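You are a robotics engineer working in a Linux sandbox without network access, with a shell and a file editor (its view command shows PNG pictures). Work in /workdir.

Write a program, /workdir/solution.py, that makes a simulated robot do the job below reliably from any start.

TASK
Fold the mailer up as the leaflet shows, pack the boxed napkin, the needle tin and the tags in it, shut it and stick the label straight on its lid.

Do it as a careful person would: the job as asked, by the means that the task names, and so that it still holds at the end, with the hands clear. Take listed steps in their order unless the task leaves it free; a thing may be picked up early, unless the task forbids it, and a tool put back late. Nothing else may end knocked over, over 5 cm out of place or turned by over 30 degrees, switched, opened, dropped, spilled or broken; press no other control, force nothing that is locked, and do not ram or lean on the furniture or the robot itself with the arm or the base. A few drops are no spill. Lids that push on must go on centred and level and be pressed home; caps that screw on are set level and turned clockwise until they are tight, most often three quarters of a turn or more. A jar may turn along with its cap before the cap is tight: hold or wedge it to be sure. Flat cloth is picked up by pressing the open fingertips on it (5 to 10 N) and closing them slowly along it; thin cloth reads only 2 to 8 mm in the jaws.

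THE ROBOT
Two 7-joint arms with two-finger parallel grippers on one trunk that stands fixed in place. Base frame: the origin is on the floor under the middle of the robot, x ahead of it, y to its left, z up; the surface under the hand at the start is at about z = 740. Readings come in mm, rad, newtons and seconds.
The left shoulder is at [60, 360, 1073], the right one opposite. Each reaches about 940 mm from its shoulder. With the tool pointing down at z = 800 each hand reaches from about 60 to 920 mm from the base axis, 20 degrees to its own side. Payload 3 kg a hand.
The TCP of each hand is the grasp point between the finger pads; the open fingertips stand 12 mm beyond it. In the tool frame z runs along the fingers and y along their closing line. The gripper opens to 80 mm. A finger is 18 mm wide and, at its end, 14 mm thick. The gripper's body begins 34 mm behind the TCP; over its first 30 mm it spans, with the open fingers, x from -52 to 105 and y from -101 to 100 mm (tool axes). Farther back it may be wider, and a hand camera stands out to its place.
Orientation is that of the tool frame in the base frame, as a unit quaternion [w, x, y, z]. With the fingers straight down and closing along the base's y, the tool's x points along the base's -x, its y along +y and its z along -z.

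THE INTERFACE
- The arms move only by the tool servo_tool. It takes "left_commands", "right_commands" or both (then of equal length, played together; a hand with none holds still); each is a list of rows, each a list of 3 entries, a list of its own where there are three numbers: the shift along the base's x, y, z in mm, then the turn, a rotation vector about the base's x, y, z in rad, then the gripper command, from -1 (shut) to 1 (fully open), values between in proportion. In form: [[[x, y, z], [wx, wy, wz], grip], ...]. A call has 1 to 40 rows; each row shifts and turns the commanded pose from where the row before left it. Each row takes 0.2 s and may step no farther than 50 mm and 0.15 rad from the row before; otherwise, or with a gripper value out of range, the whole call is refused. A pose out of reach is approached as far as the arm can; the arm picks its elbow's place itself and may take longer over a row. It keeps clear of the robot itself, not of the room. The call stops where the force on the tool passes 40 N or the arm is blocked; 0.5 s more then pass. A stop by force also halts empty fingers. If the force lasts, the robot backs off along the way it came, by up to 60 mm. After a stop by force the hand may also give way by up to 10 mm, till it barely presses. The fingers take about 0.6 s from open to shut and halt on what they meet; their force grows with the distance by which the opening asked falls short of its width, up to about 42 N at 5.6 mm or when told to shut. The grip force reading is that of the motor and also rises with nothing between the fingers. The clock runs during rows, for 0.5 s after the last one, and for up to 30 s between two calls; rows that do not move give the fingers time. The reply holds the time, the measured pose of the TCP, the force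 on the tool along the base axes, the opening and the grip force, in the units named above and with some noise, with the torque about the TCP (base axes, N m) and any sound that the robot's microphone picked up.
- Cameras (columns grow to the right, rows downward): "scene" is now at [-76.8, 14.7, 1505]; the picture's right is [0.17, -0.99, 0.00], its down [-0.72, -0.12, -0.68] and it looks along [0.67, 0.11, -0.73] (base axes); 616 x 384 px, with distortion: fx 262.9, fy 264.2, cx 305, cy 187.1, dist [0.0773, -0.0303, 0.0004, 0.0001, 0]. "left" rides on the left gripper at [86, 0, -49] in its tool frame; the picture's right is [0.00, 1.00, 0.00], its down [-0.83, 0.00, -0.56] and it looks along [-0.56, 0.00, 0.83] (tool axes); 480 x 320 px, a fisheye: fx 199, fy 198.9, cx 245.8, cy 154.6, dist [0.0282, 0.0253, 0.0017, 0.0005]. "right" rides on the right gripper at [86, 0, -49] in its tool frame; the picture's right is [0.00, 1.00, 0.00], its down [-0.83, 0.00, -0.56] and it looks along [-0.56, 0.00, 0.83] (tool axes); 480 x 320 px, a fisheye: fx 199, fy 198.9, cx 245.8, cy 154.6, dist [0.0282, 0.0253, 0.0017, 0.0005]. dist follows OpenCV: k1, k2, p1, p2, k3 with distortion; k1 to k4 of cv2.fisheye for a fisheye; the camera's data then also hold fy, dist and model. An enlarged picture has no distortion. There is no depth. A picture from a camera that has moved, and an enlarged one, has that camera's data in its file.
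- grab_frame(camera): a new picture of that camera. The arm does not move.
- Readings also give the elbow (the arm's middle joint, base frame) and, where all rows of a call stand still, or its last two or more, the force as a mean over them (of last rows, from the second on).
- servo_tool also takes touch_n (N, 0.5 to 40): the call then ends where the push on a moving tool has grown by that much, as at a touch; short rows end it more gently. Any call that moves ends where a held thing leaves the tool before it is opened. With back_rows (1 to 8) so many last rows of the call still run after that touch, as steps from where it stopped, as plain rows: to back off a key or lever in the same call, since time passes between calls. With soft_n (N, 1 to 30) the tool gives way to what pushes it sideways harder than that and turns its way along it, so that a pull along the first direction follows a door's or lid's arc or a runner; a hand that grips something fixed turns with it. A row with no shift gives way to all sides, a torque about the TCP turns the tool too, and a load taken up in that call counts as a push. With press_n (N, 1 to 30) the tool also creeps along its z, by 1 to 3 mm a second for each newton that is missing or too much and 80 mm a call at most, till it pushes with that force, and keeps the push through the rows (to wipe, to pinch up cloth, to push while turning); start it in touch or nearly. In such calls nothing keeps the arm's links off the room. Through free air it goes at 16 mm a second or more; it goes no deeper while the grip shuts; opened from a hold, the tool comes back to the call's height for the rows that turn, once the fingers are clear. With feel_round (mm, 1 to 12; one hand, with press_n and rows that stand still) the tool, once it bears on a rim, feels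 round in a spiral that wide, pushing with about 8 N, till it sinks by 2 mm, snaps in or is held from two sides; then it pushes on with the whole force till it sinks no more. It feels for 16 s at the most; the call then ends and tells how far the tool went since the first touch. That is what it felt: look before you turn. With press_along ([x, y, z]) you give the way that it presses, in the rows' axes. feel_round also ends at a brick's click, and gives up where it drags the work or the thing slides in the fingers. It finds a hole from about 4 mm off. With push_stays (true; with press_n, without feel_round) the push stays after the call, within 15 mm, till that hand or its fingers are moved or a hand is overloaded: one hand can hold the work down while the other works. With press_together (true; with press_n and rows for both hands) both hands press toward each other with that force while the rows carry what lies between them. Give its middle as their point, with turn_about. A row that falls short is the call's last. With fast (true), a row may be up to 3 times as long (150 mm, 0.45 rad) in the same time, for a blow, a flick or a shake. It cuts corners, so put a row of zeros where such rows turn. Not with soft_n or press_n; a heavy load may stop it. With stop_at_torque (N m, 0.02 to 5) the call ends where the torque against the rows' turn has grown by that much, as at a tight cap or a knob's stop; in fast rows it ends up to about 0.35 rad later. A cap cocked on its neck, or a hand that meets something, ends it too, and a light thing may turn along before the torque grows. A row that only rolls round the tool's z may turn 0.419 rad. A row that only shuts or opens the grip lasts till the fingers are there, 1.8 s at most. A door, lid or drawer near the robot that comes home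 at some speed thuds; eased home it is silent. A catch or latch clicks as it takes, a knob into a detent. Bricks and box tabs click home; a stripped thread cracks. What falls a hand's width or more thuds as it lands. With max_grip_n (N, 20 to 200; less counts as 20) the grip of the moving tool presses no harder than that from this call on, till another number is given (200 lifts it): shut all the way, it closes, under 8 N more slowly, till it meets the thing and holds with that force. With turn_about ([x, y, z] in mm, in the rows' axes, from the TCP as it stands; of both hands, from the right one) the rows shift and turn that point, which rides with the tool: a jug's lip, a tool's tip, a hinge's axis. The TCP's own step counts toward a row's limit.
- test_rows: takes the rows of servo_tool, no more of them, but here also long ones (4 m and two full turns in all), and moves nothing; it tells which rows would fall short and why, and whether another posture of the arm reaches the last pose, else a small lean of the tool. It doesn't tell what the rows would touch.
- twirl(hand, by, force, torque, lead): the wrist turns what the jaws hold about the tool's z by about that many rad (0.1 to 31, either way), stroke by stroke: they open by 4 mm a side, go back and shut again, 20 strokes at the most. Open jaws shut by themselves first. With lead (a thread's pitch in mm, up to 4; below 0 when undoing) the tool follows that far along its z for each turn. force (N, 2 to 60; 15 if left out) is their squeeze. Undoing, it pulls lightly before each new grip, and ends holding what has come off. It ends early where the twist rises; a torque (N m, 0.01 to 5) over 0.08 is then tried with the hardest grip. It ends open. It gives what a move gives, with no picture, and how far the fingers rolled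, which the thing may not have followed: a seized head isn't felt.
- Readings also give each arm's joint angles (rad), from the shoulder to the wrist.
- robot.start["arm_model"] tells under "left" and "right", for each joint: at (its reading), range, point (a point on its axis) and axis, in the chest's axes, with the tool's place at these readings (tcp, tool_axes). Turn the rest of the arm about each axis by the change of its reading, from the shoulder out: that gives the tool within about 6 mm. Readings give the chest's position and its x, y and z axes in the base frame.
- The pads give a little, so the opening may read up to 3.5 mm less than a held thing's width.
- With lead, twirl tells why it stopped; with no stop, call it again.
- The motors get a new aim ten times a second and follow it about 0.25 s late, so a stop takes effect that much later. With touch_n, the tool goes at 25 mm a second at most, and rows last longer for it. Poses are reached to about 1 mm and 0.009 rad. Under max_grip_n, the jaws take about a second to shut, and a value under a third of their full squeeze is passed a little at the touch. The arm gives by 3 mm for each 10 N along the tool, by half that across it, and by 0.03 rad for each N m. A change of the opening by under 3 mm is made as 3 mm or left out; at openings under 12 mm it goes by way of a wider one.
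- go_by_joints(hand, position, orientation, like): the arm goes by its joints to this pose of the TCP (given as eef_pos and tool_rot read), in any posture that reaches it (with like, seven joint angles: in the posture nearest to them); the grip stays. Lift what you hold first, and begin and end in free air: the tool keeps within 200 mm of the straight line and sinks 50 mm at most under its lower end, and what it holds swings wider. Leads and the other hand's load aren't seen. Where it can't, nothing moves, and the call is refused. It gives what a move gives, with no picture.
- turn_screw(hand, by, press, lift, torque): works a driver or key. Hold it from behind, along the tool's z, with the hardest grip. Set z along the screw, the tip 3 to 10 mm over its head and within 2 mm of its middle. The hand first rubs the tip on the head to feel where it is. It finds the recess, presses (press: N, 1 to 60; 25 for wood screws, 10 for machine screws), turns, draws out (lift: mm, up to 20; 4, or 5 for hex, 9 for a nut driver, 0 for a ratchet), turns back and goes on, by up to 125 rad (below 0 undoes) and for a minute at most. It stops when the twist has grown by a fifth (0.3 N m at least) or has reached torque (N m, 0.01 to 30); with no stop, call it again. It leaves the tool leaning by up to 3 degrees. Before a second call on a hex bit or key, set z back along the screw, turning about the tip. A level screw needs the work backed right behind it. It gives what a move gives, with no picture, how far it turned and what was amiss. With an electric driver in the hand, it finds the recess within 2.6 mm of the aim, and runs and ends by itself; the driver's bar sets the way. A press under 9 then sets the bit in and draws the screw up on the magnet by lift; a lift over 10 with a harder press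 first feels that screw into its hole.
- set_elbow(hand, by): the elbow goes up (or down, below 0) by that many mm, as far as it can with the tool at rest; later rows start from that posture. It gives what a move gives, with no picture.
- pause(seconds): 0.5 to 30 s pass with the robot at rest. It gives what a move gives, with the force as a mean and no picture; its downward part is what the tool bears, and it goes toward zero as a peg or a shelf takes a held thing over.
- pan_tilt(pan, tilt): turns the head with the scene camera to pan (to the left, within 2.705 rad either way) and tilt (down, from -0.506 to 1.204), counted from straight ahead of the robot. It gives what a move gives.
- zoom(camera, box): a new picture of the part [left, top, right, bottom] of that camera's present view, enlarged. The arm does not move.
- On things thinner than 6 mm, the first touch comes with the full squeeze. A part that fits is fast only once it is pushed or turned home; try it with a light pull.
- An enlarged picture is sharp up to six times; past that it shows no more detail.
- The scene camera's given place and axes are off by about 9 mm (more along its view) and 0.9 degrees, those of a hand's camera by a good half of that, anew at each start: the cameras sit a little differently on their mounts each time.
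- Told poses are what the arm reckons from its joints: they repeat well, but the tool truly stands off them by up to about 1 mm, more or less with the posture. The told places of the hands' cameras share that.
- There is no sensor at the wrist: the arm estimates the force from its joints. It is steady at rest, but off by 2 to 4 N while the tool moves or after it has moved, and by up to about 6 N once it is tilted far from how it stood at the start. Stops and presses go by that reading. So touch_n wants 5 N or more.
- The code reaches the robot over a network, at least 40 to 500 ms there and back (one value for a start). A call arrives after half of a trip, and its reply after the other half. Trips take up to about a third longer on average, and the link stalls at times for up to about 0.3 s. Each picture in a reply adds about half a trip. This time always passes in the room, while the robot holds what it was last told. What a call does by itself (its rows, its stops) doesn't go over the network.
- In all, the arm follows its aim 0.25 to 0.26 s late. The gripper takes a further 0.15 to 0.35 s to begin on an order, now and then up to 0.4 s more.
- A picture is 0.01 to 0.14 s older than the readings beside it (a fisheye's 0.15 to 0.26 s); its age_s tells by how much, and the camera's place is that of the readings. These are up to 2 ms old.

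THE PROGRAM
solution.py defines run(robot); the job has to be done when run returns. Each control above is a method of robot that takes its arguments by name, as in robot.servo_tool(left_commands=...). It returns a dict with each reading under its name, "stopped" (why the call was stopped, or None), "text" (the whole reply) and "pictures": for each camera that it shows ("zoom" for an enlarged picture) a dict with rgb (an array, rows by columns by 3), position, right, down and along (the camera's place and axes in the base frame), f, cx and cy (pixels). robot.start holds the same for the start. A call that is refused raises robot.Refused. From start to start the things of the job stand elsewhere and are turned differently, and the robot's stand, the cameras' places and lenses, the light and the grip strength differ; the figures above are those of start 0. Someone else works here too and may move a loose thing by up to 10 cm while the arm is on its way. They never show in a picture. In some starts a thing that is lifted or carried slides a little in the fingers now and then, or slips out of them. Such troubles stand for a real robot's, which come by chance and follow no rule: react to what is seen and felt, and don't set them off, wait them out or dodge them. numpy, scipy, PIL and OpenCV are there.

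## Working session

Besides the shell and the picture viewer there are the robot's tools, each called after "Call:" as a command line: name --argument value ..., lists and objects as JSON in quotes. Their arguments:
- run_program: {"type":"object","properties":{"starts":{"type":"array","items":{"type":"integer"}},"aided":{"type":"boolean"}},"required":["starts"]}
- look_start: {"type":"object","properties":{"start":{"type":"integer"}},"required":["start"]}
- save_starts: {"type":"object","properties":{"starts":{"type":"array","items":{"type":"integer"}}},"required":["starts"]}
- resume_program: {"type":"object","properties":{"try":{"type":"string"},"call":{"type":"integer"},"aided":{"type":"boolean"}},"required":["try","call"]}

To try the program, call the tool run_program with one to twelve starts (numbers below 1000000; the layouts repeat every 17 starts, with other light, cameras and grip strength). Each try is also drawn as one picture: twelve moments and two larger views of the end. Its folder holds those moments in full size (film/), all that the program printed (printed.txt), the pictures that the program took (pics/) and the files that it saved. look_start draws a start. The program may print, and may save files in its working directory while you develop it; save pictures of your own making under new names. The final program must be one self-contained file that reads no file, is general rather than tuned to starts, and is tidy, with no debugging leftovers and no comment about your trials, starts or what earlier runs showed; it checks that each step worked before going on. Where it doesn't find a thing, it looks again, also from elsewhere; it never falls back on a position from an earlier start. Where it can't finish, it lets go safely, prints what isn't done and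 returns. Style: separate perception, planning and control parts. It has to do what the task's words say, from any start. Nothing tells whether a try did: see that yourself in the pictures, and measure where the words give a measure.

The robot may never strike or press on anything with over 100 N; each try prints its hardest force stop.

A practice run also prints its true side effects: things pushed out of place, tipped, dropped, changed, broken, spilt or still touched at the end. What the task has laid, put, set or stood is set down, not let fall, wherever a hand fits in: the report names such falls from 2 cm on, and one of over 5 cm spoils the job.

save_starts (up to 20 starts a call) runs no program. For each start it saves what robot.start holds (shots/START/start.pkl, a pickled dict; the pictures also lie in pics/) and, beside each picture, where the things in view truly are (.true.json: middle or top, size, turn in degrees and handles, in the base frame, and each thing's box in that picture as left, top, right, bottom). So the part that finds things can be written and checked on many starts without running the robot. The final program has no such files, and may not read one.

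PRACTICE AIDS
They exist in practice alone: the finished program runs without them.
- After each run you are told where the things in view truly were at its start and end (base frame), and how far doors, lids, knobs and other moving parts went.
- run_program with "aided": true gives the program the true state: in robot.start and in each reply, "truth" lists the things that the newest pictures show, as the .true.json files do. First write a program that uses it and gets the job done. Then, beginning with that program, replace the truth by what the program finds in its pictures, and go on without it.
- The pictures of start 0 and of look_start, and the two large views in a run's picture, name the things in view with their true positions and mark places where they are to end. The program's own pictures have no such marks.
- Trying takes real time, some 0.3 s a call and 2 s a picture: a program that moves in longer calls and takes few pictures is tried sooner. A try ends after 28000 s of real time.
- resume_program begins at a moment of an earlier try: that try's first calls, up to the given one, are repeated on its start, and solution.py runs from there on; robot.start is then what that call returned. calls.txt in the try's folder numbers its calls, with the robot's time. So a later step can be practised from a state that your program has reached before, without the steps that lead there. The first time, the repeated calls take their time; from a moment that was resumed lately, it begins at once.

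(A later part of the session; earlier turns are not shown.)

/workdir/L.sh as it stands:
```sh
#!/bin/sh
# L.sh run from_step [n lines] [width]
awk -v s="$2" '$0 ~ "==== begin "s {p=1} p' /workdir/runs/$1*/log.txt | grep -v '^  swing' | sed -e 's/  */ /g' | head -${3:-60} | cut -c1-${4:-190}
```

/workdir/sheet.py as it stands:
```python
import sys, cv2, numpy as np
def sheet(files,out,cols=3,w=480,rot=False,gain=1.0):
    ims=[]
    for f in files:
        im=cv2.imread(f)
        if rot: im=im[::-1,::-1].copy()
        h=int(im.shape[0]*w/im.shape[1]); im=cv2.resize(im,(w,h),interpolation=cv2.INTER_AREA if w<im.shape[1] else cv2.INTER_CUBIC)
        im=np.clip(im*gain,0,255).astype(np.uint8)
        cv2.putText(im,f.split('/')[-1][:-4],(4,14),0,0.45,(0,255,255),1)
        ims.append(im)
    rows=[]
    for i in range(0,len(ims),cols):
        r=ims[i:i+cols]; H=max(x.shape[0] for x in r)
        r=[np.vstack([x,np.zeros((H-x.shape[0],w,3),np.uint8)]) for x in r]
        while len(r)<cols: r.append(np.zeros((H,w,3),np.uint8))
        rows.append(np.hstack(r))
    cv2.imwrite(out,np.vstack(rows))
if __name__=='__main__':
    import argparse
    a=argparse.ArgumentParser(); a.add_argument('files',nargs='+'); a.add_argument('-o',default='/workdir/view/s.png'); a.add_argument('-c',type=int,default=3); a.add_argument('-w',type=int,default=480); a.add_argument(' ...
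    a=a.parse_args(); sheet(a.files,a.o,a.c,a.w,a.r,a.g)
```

```bash
cd /workdir && ./L.sh 089_start10 left_side 150 200 | grep -v "hover\|LIKE" | cut -c1-170 | sed -n '10,100p' | grep -v "let_go\|approach\| ! "
```

```text
 SEE see:1551 2 (532,208,-90) sup 264 mis 0.05 err[-2. -0.9] yaw-0.3 li89/83 ri93/28 lw92/90 F76/73 lfe86/95 lbe88/88 rfe100/101 rbe86/81
 SEE see:1551 2 (532,207,-89) sup 190 mis 0.06 err[-3.5 -1.2] yaw-1.0 li94/83 ri93/28 F76/73 lfe81/95 lbe87/88 rfe92/101 rbe88/81
 _side:1904 t715 r at(49,-59,45) lag(1,0,0) F(-2,-3,1) w50 | F73 lt7 li83 lfe95 lbe88 ri28 rfe101 rbe81
 _side:1905 t717 r at(48,-50,46) lag(0,0,0) F(-1,-3,0) w3 | F90 lt7 li83 lfe95 lbe88 ri28 rfe101 rbe81
 pinch:1653 t718 r at(48,-50,46) lag(0,0,0) F(-1,-4,0) w3 | F90 lt7 li83 lfe95 lbe88 ri28 rfe101 rbe81
 _side:1907 t720 r at(48,-50,45) lag(0,1,2) F(-3,-4,3) w3 | F91 lt7 li83 lfe95 lbe88 ri28 rfe101 rbe81
 _draw_back_wall:1867 t722 l at(-73,135,64) lag(0,1,0) F(4,-1,2) w50 | F91 B65 L-85 T66 lbe88 lw90 ri28 rfe101 rbe81
 pinch:1653 t725 l at(-74,135,64) lag(-1,0,0) F(1,1,1) w3 | F91 B67 L-88 T66 lbe88 lw90 ri28 rfe101 rbe81
 _draw_back_wall:1869 t728 l at(-75,106,68) lag(-2,2,2) F(-1,1,5) w3 | F91 B93 L-114 T66 lbe88 lw91 ri28 rfe101 rbe81
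 _side:1911 t730 l at(-75,114,68) lag(-2,1,2) F(-3,0,6) w3 | F91 B86 L-107 T66 lbe88 lw91 ri28 rfe101 rbe81
 _side:1913 t735 l at(-73,129,142) lag(0,0,-1) F(2,0,-1) w40 | F91 B79 L-90 T66 lw91 rt61 ri28 rfe101 rbe81
 _raise_wall:1874 t738 l at(-161,22,36) lag(-1,0,-1) F(0,-1,0) w51 | F91 lt7 li83 lfe95 lbe88 ri28 rfe101 rbe81
 pinch:1653 t741 l at(-161,22,36) lag(-1,0,-1) F(0,-1,0) w3 | F91 lt7 li83 lfe95 lbe88 ri28 rfe101 rbe81
 _raise_wall:1876 t744 l at(-150,22,74) lag(-1,0,-2) F(1,0,-2) w3 | F91 lo31 lt7 li52 lfe95 lbe88 ri28 rfe101 rbe81
 _raise_wall:1877 t747 l at(-108,22,105) lag(0,0,0) F(0,-2,0) w3 | F91 lo87 lt4 li-29 lfe95 lbe89 lw91 rfe101 rbe81
 _raise_wall:1879 t758 l at(-131,22,96) lag(0,0,0) F(1,-1,1) w3 | F91 lo54 lt9 li25 lfe95 lbe88 ri28 rfe101 rbe81
 _raise_wall:1880 t761 l at(-131,22,144) lag(0,0,-1) F(0,-1,0) w40 | F91 B78 lt9 li10 lbe88 rt61 ri28 rfe101 rbe81
 _raise_wall:1881 t763 l at(-210,6,96) lag(0,0,-2) F(0,-2,2) w61 | F91 B78 lo47 lt9 li12 rt61 ri28 rfe101 rbe80
 _raise_wall:1882 t769 l at(-77,7,77) lag(0,1,-1) F(0,0,2) w61 | F91 B78 lo90 lt18 li70 lfe95 lbe91 rfe101 rbe80
 _raise_wall:1883 t772 l at(-68,6,28) lag(-1,0,-1) F(0,0,2) w44 | F91 B78 lo90 lt19 li121 lfe95 lbe90 rfe101 rbe80
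 _side:1919 t774 l at(-82,6,28) lag(0,0,-1) F(3,-2,0) w17 | F91 B78 lo90 lt43 li125 lfe92 lbe90 rfe101 rbe80
 STOP _side:1922 stopped in row 15 (left hand): the held thing left the tool; the comma
 _side:1922 t785 r at(135,60,160) lag(0,0,0) F(0,-1,0) w50 | F91 B78 L-89 lo90 lt49 li122 lfe91 lbe90 lw91 rw93
 _draw_back_wall:1867 t788 r at(73,115,81) lag(0,0,0) F(0,-2,3) w50 | B78 L-88 T66 lo90 lt49 li121 lfe91 lbe90 rbe80 rw93
 pinch:1653 t790 r at(74,115,82) lag(1,0,0) F(0,-2,1) w3 | F91 B78 L-88 lo90 lt48 li121 lfe91 lbe90 rbe80 rw90
 _draw_back_wall:1869 t792 r at(76,105,84) lag(3,3,1) F(5,5,1) w3 | B78 L-90 T66 lo90 lt48 li122 lfe91 lbe90 rbe80 rw92
 STOP _press_tab:1889 stopped in row 14 (left hand): the held thing left the tool; the comma
 STOP _press_tab:1889 stopped in row 5 (left hand): the held thing left the tool; the comman
 _press_tab:1889 t804 l at(-89,8,24) lag(2,1,4) F(5,-3,13) w15 | B86 L-96 T66 lo90 lt69 li107 lfe90 lbe90 rbe80 rw90
 _press_tab:1893 t805 l at(-89,8,24) lag(2,2,7) F(4,-3,20) w15 | B85 L-96 T66 lo90 lt69 li107 lfe90 lbe90 rbe80 rw90
 _press_tab:1893 t806 l at(-89,8,23) lag(2,2,10) F(3,-5,28) w15 | B85 L-96 T66 lo90 lt69 li107 lfe90 lbe90 rbe80 rw89
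 _press_tab:1893 t807 l at(-89,8,23) lag(2,2,13) F(2,-8,35) w15 | B86 L-96 T66 lo90 lt69 li107 lfe90 lbe90 rbe80 rw89
 _press_tab:1894 t809 l at(-88,7,24) lag(0,1,0) F(2,-1,1) w15 | B85 L-95 T66 lo90 lt69 li106 lfe90 lbe89 rbe80 rw89
 _press_tab:1889 t814 l at(-92,7,24) lag(2,1,4) F(6,-3,8) w15 | B84 L-94 T66 lo90 lt69 li109 lfe90 lbe90 rbe80 rw89
 _press_tab:1893 t815 l at(-92,8,24) lag(2,1,6) F(6,-5,16) w15 | B84 L-94 T66 lo90 lt70 li109 lfe90 lbe90 rbe80 rw89
 _press_tab:1893 t816 l at(-92,8,23) lag(2,2,9) F(5,-6,24) w15 | B84 L-94 T66 lo90 lt70 li109 lfe90 lbe90 rbe80 rw89
 _press_tab:1893 t818 l at(-92,8,23) lag(2,2,12) F(4,-8,31) w15 | B84 L-94 T66 lo90 lt70 li109 lfe90 lbe90 rbe80 rw89
 _press_tab:1894 t820 l at(-88,6,25) lag(0,0,1) F(2,1,0) w15 | B84 L-94 T66 lo90 lt66 li109 lfe90 lbe90 rbe80 rw90
 _press_tab:1889 t823 l at(-87,8,24) lag(1,2,5) F(5,-3,9) w15 | B85 L-95 T66 lo90 lt70 li104 lfe90 lbe90 rbe80 rw90
 _press_tab:1893 t824 l at(-88,8,24) lag(1,2,8) F(3,-2,16) w15 | B85 L-95 T66 lo90 lt70 li104 lfe90 lbe90 rbe80 rw90
 _press_tab:1893 t825 l at(-88,8,24) lag(1,2,11) F(2,-4,23) w15 | B85 L-95 T66 lo90 lt70 li104 lfe90 lbe90 rbe80 rw90
 _press_tab:1893 t826 l at(-88,8,24) lag(1,2,13) F(1,-7,31) w15 | B85 L-95 T66 lo90 lt70 li104 lfe90 lbe90 rbe80 rw90
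 STOP _press_tab:1894 stopped in row 7 (left hand): the held thing left the tool; the comman
 _press_tab:1894 t832 l at(-88,6,25) lag(0,0,0) F(2,-1,0) w15 | B84 L-94 T66 lo90 lt66 li110 lfe90 lbe90 rbe80 rw90
 _press_tab:1897 t836 l at(-89,6,24) lag(0,0,0) F(2,0,1) w14 | B84 L-94 T66 lo90 lt68 li108 lfe90 lbe90 rbe80 rw90
 _side:1926 t838 l at(-87,6,104) lag(0,0,0) F(1,-1,0) w26 | L-81 T66 lo52 lt40 li63 lfe89 lbe88 lw91 rbe80 rw89
 confirm:1608 t843 l at(-87,6,175) lag(0,0,0) F(2,1,0) w26 r at(73,108,176) lag(0,0,0) F(1,-1,-2) w40 | L-81 T66 lo51 lt40 li63 lfe89 lbe88 lw91 rbe80 rw89
 TROUBLE ('the left outer is not folded',) ['perform:2220', 'left_side:1934', '_side:1930', 'confirm:1612'] F91 B75 L-81 T66 lo51 lt40 li63 lfe89 lbe88 lw91 rt61 ri28 rfe
 withdraw:1664 t845 l at(-87,6,175) lag(0,0,0) F(2,0,1) w26 r at(73,108,176) lag(0,0,0) F(0,-1,-1) w40 | L-81 T66 lo51 lt40 li63 lfe89 lbe88 lw91 rbe80 rw89
 SEE reassess:1622 2 (511,211,-89) sup 152 mis 0.53 err[ 0.8 -0.2] yaw-0.1 
 SEE reassess:1622 2 (511,208,-89) sup 205 mis 0.38 err[-2. -0.1] yaw-0.1 
 SEE see:1551 2 (512,208,-89) sup 335 mis 0.04 err[-1.7 -0.9] yaw-0.0 li76/63 ri94/28 lw92/91 F86/91 lfe77/89 lbe87/88 rfe87/101 rbe89/80 lo52/51 lt25/40
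 SEE see:1551 2 (512,209,-89) sup 285 mis 0.01 err[-1.4 -1. ] yaw-0.1 li79/63 ri92/28 lw92/91 F85/91 lfe100/89 lbe87/88 rfe85/101 rbe87/80 lo52/51 lt22/40
 _side:1904 t870 r at(48,-60,45) lag(0,-1,0) F(-2,-1,2) w50 | F91 lo51 lt40 li63 lfe89 lbe88 ro2 ri28 rfe101 rbe80
 _side:1905 t872 r at(49,-51,46) lag(1,0,0) F(-2,-2,0) w3 | F90 lo51 lt40 li63 lfe89 lbe88 ro2 ri28 rfe101 rbe80
 pinch:1653 t873 r at(49,-51,46) lag(1,0,0) F(-3,-1,0) w3 | F90 lo51 lt40 li63 lfe89 lbe88 ro2 ri28 rfe101 rbe80
 _side:1907 t874 r at(49,-51,45) lag(1,0,2) F(-2,-3,4) w3 | F91 lo51 lt40 li63 lfe89 lbe88 ro2 ri28 rfe101 rbe80
 _side:1918 t885 l at(-69,6,30) lag(-2,0,0) F(0,1,3) w45 | F91 B75 lo88 lt50 li90 lfe90 lbe89 rfe101 rbe80
 _side:1919 t888 l at(-83,6,30) lag(0,0,0) F(5,-1,1) w18 | F90 B75 lo90 lt53 li113 lfe91 lbe89 rfe101 rbe80
 _side:1922 t895 r at(136,60,160) lag(1,0,0) F(0,-2,1) w50 | F90 B75 L-81 lo90 lt53 li114 lfe91 lbe89 lw91 rw89
 _draw_back_wall:1867 t897 r at(74,115,82) lag(1,0,0) F(-3,-1,1) w50 | F90 B76 L-81 lo90 lt53 li114 lfe91 lbe89 rbe80 rw89
 pinch:1653 t899 r at(74,115,81) lag(1,0,0) F(-1,-2,1) w3 | F90 B76 L-81 lo90 lt53 li114 lfe91 lbe89 rbe80 rw90
 _draw_back_wall:1869 t901 r at(77,105,84) lag(3,3,0) F(6,6,0) w3 | F90 B76 L-82 lo90 lt54 li114 lfe91 lbe89 rbe80 rw91
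 _press_tab:1889 t906 l at(-90,8,25) lag(1,2,5) F(4,-2,11) w18 | B77 L-82 T66 lo90 lt58 li114 lfe90 lbe90 rbe80 rw90
 _press_tab:1893 t907 l at(-90,8,25) lag(1,2,8) F(2,-6,20) w18 | B77 L-82 T66 lo90 lt58 li114 lfe90 lbe90 rbe80 rw90
 _press_tab:1893 t908 l at(-91,8,24) lag(1,2,11) F(1,-9,28) w18 | B77 L-82 T66 lo90 lt59 li113 lfe90 lbe90 rbe80 rw90
 _press_tab:1893 t910 l at(-91,8,24) lag(1,2,13) F(0,-8,33) w18 | B78 L-83 T66 lo90 lt61 li112 lfe90 lbe90 rbe80 rw90
 _press_tab:1894 t912 l at(-89,6,25) lag(-1,0,1) F(1,-3,0) w18 | F90 B78 L-83 lo90 lt61 li111 lfe90 lbe90 rbe80 rw90
 STOP _press_tab:1889 stopped in row 14 (left hand): the held thing left the tool; the comma
 STOP _press_tab:1889 stopped in row 4 (left hand): the held thing left the tool; the comman
 _press_tab:1889 t924 l at(-93,7,24) lag(2,1,4) F(5,-2,9) w15 | B80 L-85 T66 lo90 lt65 li114 lfe90 lbe90 rbe80 rw90
 _press_tab:1893 t925 l at(-93,7,24) lag(2,1,7) F(4,-5,18) w15 | B80 L-85 T66 lo90 lt67 li113 lfe90 lbe90 rbe80 rw90
```

```bash
cd /workdir && for f in runs/0[6-8]*/log.txt; do if grep -q "heard: click" $f; then echo $f; grep -B3 -A2 "heard: click" $f | grep -v "swing\|^--" | sed -e 's/  */ /g' | cut -c1-150; fi; done | tail -90
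```

```text
runs/083_start15/log.txt
 STOP _side:1512 stopped in row 9 (left hand): the held thing left the tool; the comman
 _side:1512 t814 l at(-83,6,29) lag(0,0,0) F(3,0,0) w15 | F91 B82 lo90 lt47 li124 lfe90 lbe90 lw90 rfe98 rbe86
 _press_tab:1484 t819 l at(-88,7,24) lag(3,1,4) F(9,-1,12) w16 | F91 B82 lo90 lt73 li107 lfe90 lbe90 lw90 rfe98 rbe86
 ! _press_tab:1488 ['heard: click']
 _press_tab:1488 t820 l at(-89,7,23) lag(3,1,7) F(8,-3,18) w16 | F91 B82 lo90 lt80 li100 lfe90 lbe89 lw90 rfe98 rbe86
 _press_tab:1488 t822 l at(-88,7,23) lag(3,1,9) F(8,-5,25) w16 | F91 B82 lo90 lt85 li96 lfe90 lbe89 lw90 rfe98 rbe86
 STOP _side:1512 stopped in row 9 (right hand): the held thing left the tool; the comma
 _side:1512 t913 r at(83,6,29) lag(1,0,0) F(-2,-1,2) w15 | F91 lo90 lt82 li97 lfe90 ro90 rt44 ri126 rfe90 rbe90
 _press_tab:1484 t918 r at(89,7,24) lag(-2,1,5) F(-4,-1,9) w15 | F91 lo90 lt82 li97 lfe90 ro90 rt72 ri108 rfe90 rbe90
 ! _press_tab:1488 ['heard: click']
 _press_tab:1488 t919 r at(89,7,23) lag(-2,1,7) F(-3,0,12) w15 | F91 lo90 lt82 li97 lfe90 ro90 rt81 ri100 rfe90 rbe90
 _press_tab:1488 t920 r at(89,7,22) lag(-3,1,8) F(-1,-1,16) w15 | F90 lo90 lt82 li97 lfe90 ro90 rt95 ri86 rfe90 rbe90
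runs/088_start0/log.txt
 STOP _side:1879 stopped in row 9 (left hand): the held thing left the tool; the comman
 _side:1879 t853 l at(-82,6,29) lag(0,0,0) F(3,-2,1) w16 | F91 B83 lo90 lt50 li124 lfe90 lbe90 rfe57 rbe91
 _press_tab:1853 t858 l at(-87,7,24) lag(4,1,4) F(10,-5,9) w16 | F90 B83 lo90 lt75 li105 lfe90 lbe90 rfe57 rbe91
 ! _press_tab:1857 ['heard: click']
 _press_tab:1857 t860 l at(-87,8,23) lag(4,1,6) F(10,-8,14) w16 | F90 B84 lo90 lt82 li98 lfe90 lbe89 rfe57 rbe91
 _press_tab:1857 t861 l at(-87,8,22) lag(4,2,8) F(9,-8,17) w16 | F90 B88 lo90 lt95 li86 lfe89 lbe89 rfe57 rbe91
runs/089_start0/log.txt
 _press_tab:1893 t993 l at(-90,8,24) lag(1,2,13) F(-1,-8,32) w14 | B88 L-94 T66 lo90 lt70 li108 lfe90 lbe90 rbe89 rw89
 _press_tab:1894 t995 l at(-89,6,24) lag(-1,0,0) F(0,-2,0) w13 | B87 L-93 T66 lo90 lt68 li109 lfe90 lbe90 rbe89 rw89
 _press_tab:1889 t1000 l at(-93,7,23) lag(1,1,3) F(3,-3,6) w14 | B86 L-93 T66 lo90 lt72 li108 lfe90 lbe90 rbe89 rw89
 ! _press_tab:1893 ['heard: click']
 _press_tab:1893 t1001 l at(-93,7,23) lag(1,1,6) F(2,-2,11) w14 | B86 L-93 T66 lo90 lt80 li100 lfe90 lbe90 rbe89 rw89
 _press_tab:1893 t1002 l at(-93,7,22) lag(1,1,8) F(1,-4,16) w14 | B87 L-93 T66 lo90 lt88 li92 lfe90 lbe89 rbe89 rw89
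 _side:1919 t1187 r at(83,6,29) lag(0,0,0) F(-2,0,2) w15 | F91 lo90 lt92 li88 lfe90 ro90 rt44 ri126 rfe90 rbe90
 _press_tab:1889 t1192 r at(89,7,25) lag(-2,1,5) F(-5,1,12) w16 | F91 lo90 lt92 li88 lfe90 ro90 rt60 ri120 rfe90 rbe90
 _press_tab:1893 t1194 r at(89,7,23) lag(-2,1,7) F(-4,-1,14) w16 | F91 lo90 lt92 li88 lfe90 ro90 rt75 ri105 rfe90 rbe90
 ! _press_tab:1893 ['heard: click']
 _press_tab:1893 t1195 r at(89,7,22) lag(-2,1,8) F(-3,-2,18) w16 | F91 lo90 lt92 li88 lfe90 ro90 rt86 ri94 rfe90 rbe90
 _press_tab:1894 t1197 r at(90,6,22) lag(2,0,-2) F(-3,1,-1) w16 | F91 lo90 lt92 li88 lfe90 ro90 rt87 ri93 rfe90 rbe90
runs/089_start10/log.txt
 _press_tab:1893 t927 l at(-92,8,23) lag(2,2,12) F(4,-6,29) w14 | B81 L-86 T66 lo90 lt74 li106 lfe90 lbe90 rbe80 rw90
 _press_tab:1894 t930 l at(-88,6,24) lag(0,0,0) F(1,-1,0) w14 | B81 L-86 T66 lo90 lt70 li109 lfe90 lbe90 rbe80 rw90
 _press_tab:1889 t933 l at(-89,7,23) lag(0,1,4) F(1,-3,12) w14 | B82 L-87 T66 lo90 lt76 li103 lfe90 lbe90 rbe80 rw90
 ! _press_tab:1893 ['heard: click']
 _press_tab:1893 t934 l at(-88,7,23) lag(0,1,7) F(0,-4,16) w14 | B82 L-87 T66 lo90 lt80 li99 lfe90 lbe90 rbe80 rw90
 _press_tab:1893 t935 l at(-88,7,22) lag(1,1,9) F(1,-7,23) w14 | B82 L-87 T66 lo90 lt84 li95 lfe90 lbe90 rbe80 rw90
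```

```bash
cd /workdir; grep -n "class Mailer" -A95 src/p1_geometry.py
```

```text
205:class Mailer:
206-    """The card's panels, hinged at their creases. Folds are angles by panel name."""
207-
208-    CARD = 3.0
209-    PANELS = mailer_panels()
210-    SAMPLES = [rim_samples(panel.outline, 7.0) for panel in PANELS.values()]
211-    RIM = np.concatenate([points for points, _ in SAMPLES])
212-    OUTWARD = np.concatenate([outward for _, outward in SAMPLES])
213-    OWNER = np.concatenate([[k] * len(points) for k, (points, _) in enumerate(SAMPLES)])
214-
215-    def __init__(self, folds):
216-        placed = {None: (np.array([0, 0, self.CARD / 2]), np.eye(3))}
217-        for name, panel in self.PANELS.items():
218-            origin, axes = placed[panel.parent]
219-            crease = np.array([*panel.crease, 0.0])
220-            fold = turn(panel.axis, folds.get(name, 0.0))
221-            placed[name] = origin + axes @ (crease - fold @ crease), axes @ fold
222-        self.origins, self.axes = (np.array([placed[name][k] for name in self.PANELS]) for k in (0, 1))
223-
224-    def points(self, owners, flat, height=0.0):
225-        """Where points of the flat blank have come to."""
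226-        flat = np.column_stack([flat, np.broadcast_to(height, len(flat))])
227-        return self.origins[owners] + np.einsum("nij,nj->ni", self.axes[owners], flat)
228-
229-    def rim(self, outside=0.0, height=0.0):
230-        return self.points(self.OWNER, self.RIM + outside * self.OUTWARD, height)
231-
232-    @classmethod
233-    def belongs(cls, *names):
234-        return np.isin(cls.OWNER, [list(cls.PANELS).index(name) for name in names])
235-
236-
237-BOARD_TOP, FEEDER_TOP, ITEM_HEIGHT, LID_TOP = 6.0, 81.0, 16.0, 68.0
238-LABEL_WIDTH, LABEL_LENGTH = 50.0, 75.0
239-ITEMS = {"boxed napkin": (120.0, 50.0), "needle tin": (55.0, 33.0), "tags": (55.0, 38.0)}
240-
241-
242-def feeder_under(label):
243-    """The feeder, given the label that it offers. The label's free end points along its -y."""
244-    return Block(label.frame.moved(0, 46), 120.0, 118.0, BOARD_TOP, FEEDER_TOP)
245-
246-
247-def open_box(frame):
248-    """The room that the formed box takes up, with its lid laid back."""
249-    return Block(frame.moved(0, 60), 182.0, 228.0, 0.0, 125.0)
250-
251-
252-def resting(item, board):
253-    """The item at the height of what it lies on."""
254-    bottom = BOARD_TOP if board.distance(item.corners() * (1, 1, 0) + (0, 0, TABLE_Z)).min() < -3 else 0.0
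255-    return item._replace(bottom=bottom, top=bottom + ITEM_HEIGHT)
```

```bash
cd /workdir && grep -E "_press_tab|_side:18(7|8)|_draw_back" runs/088_start10/log.txt | grep -v swing | sed -e 's/  */ /g' | cut -c1-150 | head -40; ./L.sh 089_start10 front_and_back 70 170 | grep -E "front_and_back|_take_wing|pinch"
```

```text
 _side:1870 t784 r at(48,-51,46) lag(0,0,3) F(-3,-3,9) w3 | F91 lt4 li86 lfe93 lbe89 ri83 rfe56 rbe88
 _side:1876 t826 l at(-210,5,98) lag(0,-1,0) F(2,-2,2) w62 | F91 B79 lo48 lt6 li13 rt7 ri83 rfe55 rbe88
 _side:1877 t832 l at(-77,6,78) lag(0,0,0) F(0,0,1) w62 | F91 B79 lo90 lt12 li74 lfe93 lbe90 rfe55 rbe88
 _side:1878 t835 l at(-67,5,29) lag(0,0,0) F(-1,0,2) w45 | F91 B79 lo89 lt13 li125 lfe93 lbe89 rfe55 rbe88
 _side:1879 t838 l at(-82,5,29) lag(1,-1,0) F(4,-2,0) w16 | F91 B79 lo90 lt45 li124 lfe91 lbe90 rfe55 rbe88
 ! _press_tab:1853 ['stopped in row 14 (left hand): the held thing left the tool; the commanded pose is now the measured one']
 STOP _press_tab:1853 stopped in row 14 (left hand): the held thing left the tool; the comma
 _press_tab:1853 t847 l at(-89,7,25) lag(2,1,6) F(8,-5,12) w17 | F91 B79 lo90 lt61 li119 lfe90 lbe90 rfe55 rbe88
 _press_tab:1857 t848 l at(-89,7,25) lag(2,1,8) F(7,-8,20) w17 | F91 B79 lo90 lt62 li117 lfe90 lbe90 rfe55 rbe88
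 _press_tab:1857 t849 l at(-89,7,25) lag(2,1,11) F(6,-10,27) w17 | F90 B80 lo90 lt64 li116 lfe90 lbe90 rfe55 rbe88
 _press_tab:1857 t850 l at(-89,7,24) lag(2,1,14) F(6,-12,33) w17 | F91 B80 lo90 lt67 li113 lfe90 lbe90 rfe55 rbe88
 _press_tab:1858 t852 l at(-89,7,25) lag(-1,1,1) F(5,1,0) w15 | F91 B80 lo90 lt65 li115 lfe90 lbe90 rfe55 rbe88
 _press_tab:1859 t854 l at(-89,7,24) lag(0,1,11) F(5,-9,25) w16 | F91 B80 lo90 lt69 li111 lfe90 lbe90 rfe55 rbe88
 _press_tab:1860 t856 l at(-88,7,25) lag(0,1,1) F(4,0,2) w15 | F91 B81 lo90 lt67 li113 lfe90 lbe90 rfe55 rbe88
 _side:1881 t858 l at(-88,6,104) lag(-1,0,0) F(2,0,0) w26 | F91 lo52 lt38 li61 lfe89 lbe87 lw90 rfe55 rbe88
 TROUBLE ('the left tab did not click home',) ['perform:2176', 'left_side:1890', '_side:1884'] F90 B81 L-90 T66 lo52 lt38 li61 lfe89 lbe87 lw90 rt7 ri
 _side:1870 t898 r at(48,-51,45) lag(0,0,2) F(-3,-2,3) w3 | F91 lo52 lt38 li61 lfe89 lbe87 ri83 rfe55 rbe88
 _side:1876 t900 l at(-210,6,98) lag(0,0,0) F(1,-1,1) w62 | F91 B78 lo52 lt38 li61 rt7 ri83 rfe55 rbe88
 _side:1877 t905 l at(-77,6,77) lag(0,0,0) F(0,-1,1) w62 | F91 B78 lo52 lt38 li61 lfe89 lbe87 rfe55 rbe88
 ! _side:1878 ['stopped in row 10 (left hand): the force on the tool passed its limit at 46 N (the readings are from after the stop); the commanded po
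 STOP _side:1878 stopped in row 10 (left hand): the force on the tool passed its limit 
 ! _side:1878 ['stopped in row 16 (left hand): the force on the tool passed its limit at 40 N (the readings are from after the stop); the commanded po
 STOP _side:1878 stopped in row 16 (left hand): the force on the tool passed its limit 
 TROUBLE ('a move was stopped: stopped in row 10 (left hand): the force on the tool passed its limit at 46 N (the readings are from after the stop); t
 _side:1878 t912 l at(-74,10,64) lag(0,0,0) F(0,0,8) w50 | F91 B78 lo50 lt81 li34 lfe90 lbe97 rfe55 rbe88
 _side:1870 t950 r at(48,-51,46) lag(0,0,3) F(-1,-3,8) w3 | F91 lo51 lt54 li43 lfe90 lbe89 ri83 rfe55 rbe88
 _side:1876 t952 l at(-210,6,99) lag(0,0,1) F(1,-1,1) w62 | F91 B77 lo51 lt54 li43 rt7 ri83 rfe55 rbe88
 _side:1877 t958 l at(-77,6,78) lag(0,0,0) F(0,-1,1) w62 | F91 B77 lo51 lt54 li43 lfe90 lbe89 rfe55 rbe88
 ! _side:1878 ['stopped in row 10 (left hand): the force on the tool passed its limit at 42 N (the readings are from after the stop); the commanded po
 STOP _side:1878 stopped in row 10 (left hand): the force on the tool passed its limit 
 ! _side:1878 ['stopped in row 16 (left hand): the force on the tool passed its limit at 42 N (the readings are from after the stop); the commanded po
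 STOP _side:1878 stopped in row 16 (left hand): the force on the tool passed its limit 
 TROUBLE ('a move was stopped: stopped in row 10 (left hand): the force on the tool passed its limit at 42 N (the readings are from after the stop); t
 _side:1878 t966 l at(-74,9,63) lag(0,0,0) F(-1,-1,8) w50 | F91 B78 lo50 lt98 li14 lfe92 lbe100 rfe55 rbe88
 _side:1870 t1002 r at(49,-51,46) lag(1,0,3) F(-1,-4,9) w3 | F91 lo51 lt63 li24 lfe92 lbe89 ri83 rfe55 rbe88
 _side:1876 t1004 l at(-210,6,98) lag(0,0,0) F(2,-1,1) w62 | F91 B76 lo51 lt63 li24 rt7 ri83 rfe55 rbe88
 _side:1877 t1010 l at(-77,7,78) lag(0,1,0) F(1,0,1) w62 | F91 B76 lo52 lt63 li28 lfe92 lbe89 rfe55 rbe88
 ! _side:1878 ['stopped in row 11 (left hand): the force on the tool passed its limit at 48 N (the readings are from after the stop); the commanded po
 STOP _side:1878 stopped in row 11 (left hand): the force on the tool passed its limit 
 ! _side:1878 ['stopped in row 17 (left hand): the force on the tool passed its limit at 41 N (the readings are from after the stop); the commanded po
==== begin front_and_back
 front_and_back:1812 t443 r at(0,-12,27) lag(0,3,9) F(-3,0,17) w44 | F148 lfe-28 rfe-28 rw103
 _take_wing:1798 t444 l at(-2,29,124) lag(0,-1,0) F(1,-3,-1) w50 | F149 lfe-29 rt66 ri24 rfe-29
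 _take_wing:1800 t447 l at(-72,166,76) lag(0,0,1) F(-1,-2,0) w50 | F149 T67 lfe-29 lw102 rfe-29
 _take_wing:1802 t449 l at(-72,166,22) lag(0,0,0) F(0,-2,1) w50 | F149 T67 lfe-30 lw102 rfe-30
 _take_wing:1803 t452 l at(-73,166,12) lag(1,0,0) F(0,-2,0) w50 | F149 T67 lfe-30 lw102 rfe-30
 pinch:1653 t454 l at(-74,167,11) lag(0,0,0) F(-2,-1,0) w3 | F149 T67 lfe-31 lw90 rfe-31
 front_and_back:1814 t462 l at(-77,132,65) lag(0,2,1) F(-4,6,0) w3 | F152 B58 L-60 T67 lfe-43 lw90 rfe-43
 front_and_back:1815 t464 l at(-76,156,40) lag(1,0,-1) F(-1,-2,1) w3 | F152 B28 L-32 T67 lfe-43 lw90 rfe-43
 front_and_back:1816 t468 r at(0,-78,43) lag(0,0,0) F(-2,2,1) w44 | F91 B26 L-30 T67 lfe-22 lw90 rfe-22 rw103
 front_and_back:1821 t473 r at(-25,-60,7) lag(0,1,-1) F(-4,0,1) w44 | F90 B26 L-29 T67 lt9 lfe-22 lw89 rfe-22
 front_and_back:1822 t483 l at(-76,39,52) lag(1,4,7) F(-2,11,21) w3 | F109 B144 L-140 T67 lt9 li81 lfe-22 lbe-14 lw90
 front_and_back:1824 t499 l at(-76,89,83) lag(1,0,0) F(0,-1,0) w3 | F94 B92 L-101 T67 li81 lfe-22 lbe-9 lw90 rfe-22
 front_and_back:1826 t502 r at(-25,-78,8) lag(0,1,0) F(-4,2,1) w44 | F91 B79 L-90 T67 li81 lfe-22 lbe-9 lw90 rfe-22
== front_and_back t506.7 r605 (484,189,-35) F91 B79 L-90 T67 li81 lfe-22 lbe-9 lw90 rfe-22 rw103 
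 pinch:1653 t524 l at(-159,0,36) lag(0,0,0) F(-1,-1,0) w3 | F90 B78 L-90 T67 lt8 li82 lfe-22 lbe-9 lw90
```

```bash
cd /workdir && ./L.sh 089_start0 place_box 110 200 | grep -E "FIND|SEE|TROUB|_set_in|_stow|_take|_shift|==|_desc" | cut -c1-200 | head -60; cat z.sh
```

```text
==== begin place_box
 FIND _spot:1573 label (634,-156,100) score 0.67 err[-0.8 -2.6] yaw0.9 z81 0.0s
 FIND _spot:1574 label (634,-156,100) score 0.67 err[-0.8 -2.6] yaw0.9 z81 0.0s
 FIND _spot:1573 boxed napkin (689,-147,10) score 0.45 err[42.8 0.4] yaw-87.0 z14 0.1s
 FIND _spot:1574 boxed napkin (689,-147,10) score 0.45 err[42.8 0.2] yaw-87.0 z14 0.0s
 FIND _spot:1573 needle tin (811,-173,96) score 0.55 err[ 0.8 -8.2] yaw0.2 z14 0.1s
 FIND _spot:1574 needle tin (811,-173,96) score 0.55 err[ 0.8 -8.2] yaw0.2 z14 0.0s
 FIND _spot:1573 tags (802,-78,104) score 0.79 err[0.9 0.7] yaw0.7 z14 0.1s
 FIND _spot:1574 tags (802,-78,104) score 0.79 err[0.9 0.7] yaw0.7 z14 0.0s
 SEE see:1551 1 (509,216,-91) sup 123 mis 0.21 err[-0.9 -3.4] yaw-1.0 
 SEE see:1554 2 (504,217,-92) sup 227 mis 0.14 err[-0.5 2.1] yaw0.1 
 SEE see:1551 1 (511,216,-91) sup 110 mis 0.19 err[-0.9 -4.8] yaw-1.2 
== place_box t1250.2 r1700 (540,200,-65) 
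==== begin napkin
 FIND _spot:1573 boxed napkin (726,-138,-78) score 0.63 err[1.7 4.8] yaw0.9 z14 0.1s
 FIND _spot:1574 boxed napkin (726,-138,-77) score 0.63 err[1.8 4.8] yaw0.5 z14 0.0s
 FIND _spot:1573 needle tin (813,-172,96) score 0.59 err[ 0.1 -6.5] yaw0.2 z14 0.1s
 FIND _spot:1574 needle tin (813,-172,96) score 0.59 err[ 0.1 -6.5] yaw0.2 z14 0.0s
 FIND _spot:1573 tags (801,-77,104) score 0.78 err[-0.3 0.1] yaw0.7 z14 0.0s
 FIND _spot:1574 tags (801,-77,104) score 0.78 err[-0.3 0.1] yaw0.7 z14 0.0s
 FIND still_there:1597 boxed napkin (730,-140,-78) score 0.82 err[-0.3 1. ] yaw0.9 z14 0.0s
 _descend:1956 t1271 r at(-84,0,38) lag(0,0,0) F(1,2,0) w0 | L-88 rw91
 FIND still_there:1597 boxed napkin (726,-143,-72) score 0.54 err[-2.4 5.6] yaw-5.1 z14 0.0s
 _descend:1958 t1274 r at(-84,0,10) lag(0,0,0) F(2,2,1) w0 | L-88 rw91
 _shift:1975 t1278 r at(10,-1,10) lag(-1,-1,0) F(0,1,1) w0 | lw92 rw91
 _shift:1976 t1279 r at(5,-1,10) lag(0,-1,0) F(1,1,1) w0 | lw92 rw91
 FIND _spot:1573 boxed napkin (758,-219,-73) score 0.74 err[2.8 4.1] yaw2.0 z14 0.1s
 FIND _spot:1574 boxed napkin (758,-219,-73) score 0.74 err[2.8 3.9] yaw2.1 z14 0.0s
 FIND _spot:1573 needle tin (815,-171,95) score 0.68 err[-0.5 -4. ] yaw0.8 z14 0.1s
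 FIND _spot:1574 needle tin (815,-171,95) score 0.68 err[-0.5 -4. ] yaw0.8 z14 0.0s
 FIND _spot:1573 tags (802,-76,105) score 0.80 err[-1.1 1. ] yaw-0.1 z14 0.1s
 FIND _spot:1574 tags (802,-76,105) score 0.80 err[-1.1 1. ] yaw-0.1 z14 0.0s
 FIND still_there:1597 boxed napkin (761,-217,-72) score 0.97 err[3.5 1. ] yaw1.1 z14 0.0s
 _descend:1956 t1298 r at(20,0,40) lag(0,0,0) F(2,1,2) w70 | lw92
 FIND still_there:1597 boxed napkin (762,-218,-72) score 0.81 err[2.7 0.5] yaw0.9 z14 0.0s
 _descend:1958 t1301 r at(20,0,12) lag(0,0,0) F(1,1,2) w70 | lw92
 _take:1993 t1303 r at(20,0,12) lag(0,0,0) F(1,1,2) w49 | lw92
 SEE see:1551 1 (538,202,-66) sup 73 mis 0.08 err[1.9 1.3] yaw0.6 rw93/91 L-89/-88
 SEE see:1551 1 (543,202,-66) sup 15 mis 0.35 err[-0.4 -3. ] yaw1.3 rw95/91 L-90/-88
 SEE see:1554 2 (538,201,-65) sup 131 mis 0.15 err[0.9 1.7] yaw0.3 rw94/91 L-88/-88
 FIND _centred:2006 boxed napkin (537,199,-66) score 0.60 err[0.2 2.5] yaw0.9 z82 0.0s
 _set_in:2015 t1318 r at(20,0,34) lag(0,0,0) F(2,0,0) w49 | L-88 napkin(2,0,36)y0.0
 _set_in:2016 t1320 r at(19,0,24) lag(-1,0,0) F(2,0,2) w49 | napkin(2,0,26)y0.0
 _set_in:2017 t1322 r at(20,0,24) lag(0,0,0) F(3,0,2) w54 | napkin(2,0,11)y0.0
 _set_in:2020 t1324 r at(20,0,24) lag(0,0,0) F(3,0,2) w38 | napkin(2,0,11)y0.0
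 FIND _in_box:2028 boxed napkin (537,197,-66) score 0.55 err[-1.6 3. ] yaw0.5 z11 0.0s
== napkin t1330.6 r1795 (538,202,-66) L-86 lw92 rw91 napkin(2,0,11)y0.0
==== begin needle_tin
 FIND _spot:1573 needle tin (815,-170,97) score 0.70 err[-1.2 -4.1] yaw-0.5 z14 0.1s
 FIND _spot:1574 needle tin (815,-170,97) score 0.70 err[-1.1 -3.9] yaw-0.5 z14 0.0s
 FIND _spot:1573 tags (801,-76,104) score 0.82 err[-1.3 0.1] yaw0.7 z14 0.1s
 FIND _spot:1574 tags (801,-76,104) score 0.82 err[-1.3 0.1] yaw0.7 z14 0.0s
 FIND still_there:1597 needle tin (816,-172,95) score 0.87 err[ 0.7 -3.4] yaw1.2 z14 0.0s
 _descend:1956 t1345 r at(0,0,40) lag(0,0,0) F(-1,0,2) w54 | lw92 rw91 napkin(2,0,11)y0.0
 FIND still_there:1597 needle tin (815,-173,95) score 0.66 err[ 1.4 -3.9] yaw1.2 z14 0.0s
 _descend:1958 t1348 r at(0,0,11) lag(0,0,-1) F(0,-3,1) w54 | lw92 rw91 napkin(2,0,11)y0.0
 _take:1993 t1350 r at(-1,0,12) lag(0,0,0) F(0,-1,1) w32 | lw92 rw91 napkin(2,0,11)y0.0
 SEE see:1551 1 (538,200,-65) sup 109 mis 0.13 err[0.4 1.1] yaw0.1 rw94/91 lw93/92 L-89/-86
 SEE see:1551 1 (538,199,-65) sup 78 mis 0.19 err[-0.6 1.2] yaw0.4 L-88/-86
 _set_in:2015 t1365 r at(0,0,37) lag(0,0,0) F(1,1,1) w32 | napkin(0,1,11)y0.0 le tin(-3,1,39)y1.0
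#!/bin/sh
# contact sheet of the newest run's pictures: z.sh pattern width cols [gain] [run]
cd /workdir; R=${5:-$(ls -d runs/* | tail -1)}; python3 -c "
import cv2,numpy as np; cv2.imwrite('view/s.png',np.zeros((8,8,3),np.uint8))"
python3 sheet.py $(ls $R/pics/*$1.png | head -12) -w $2 -c $3 -g ${4:-1.3}
```

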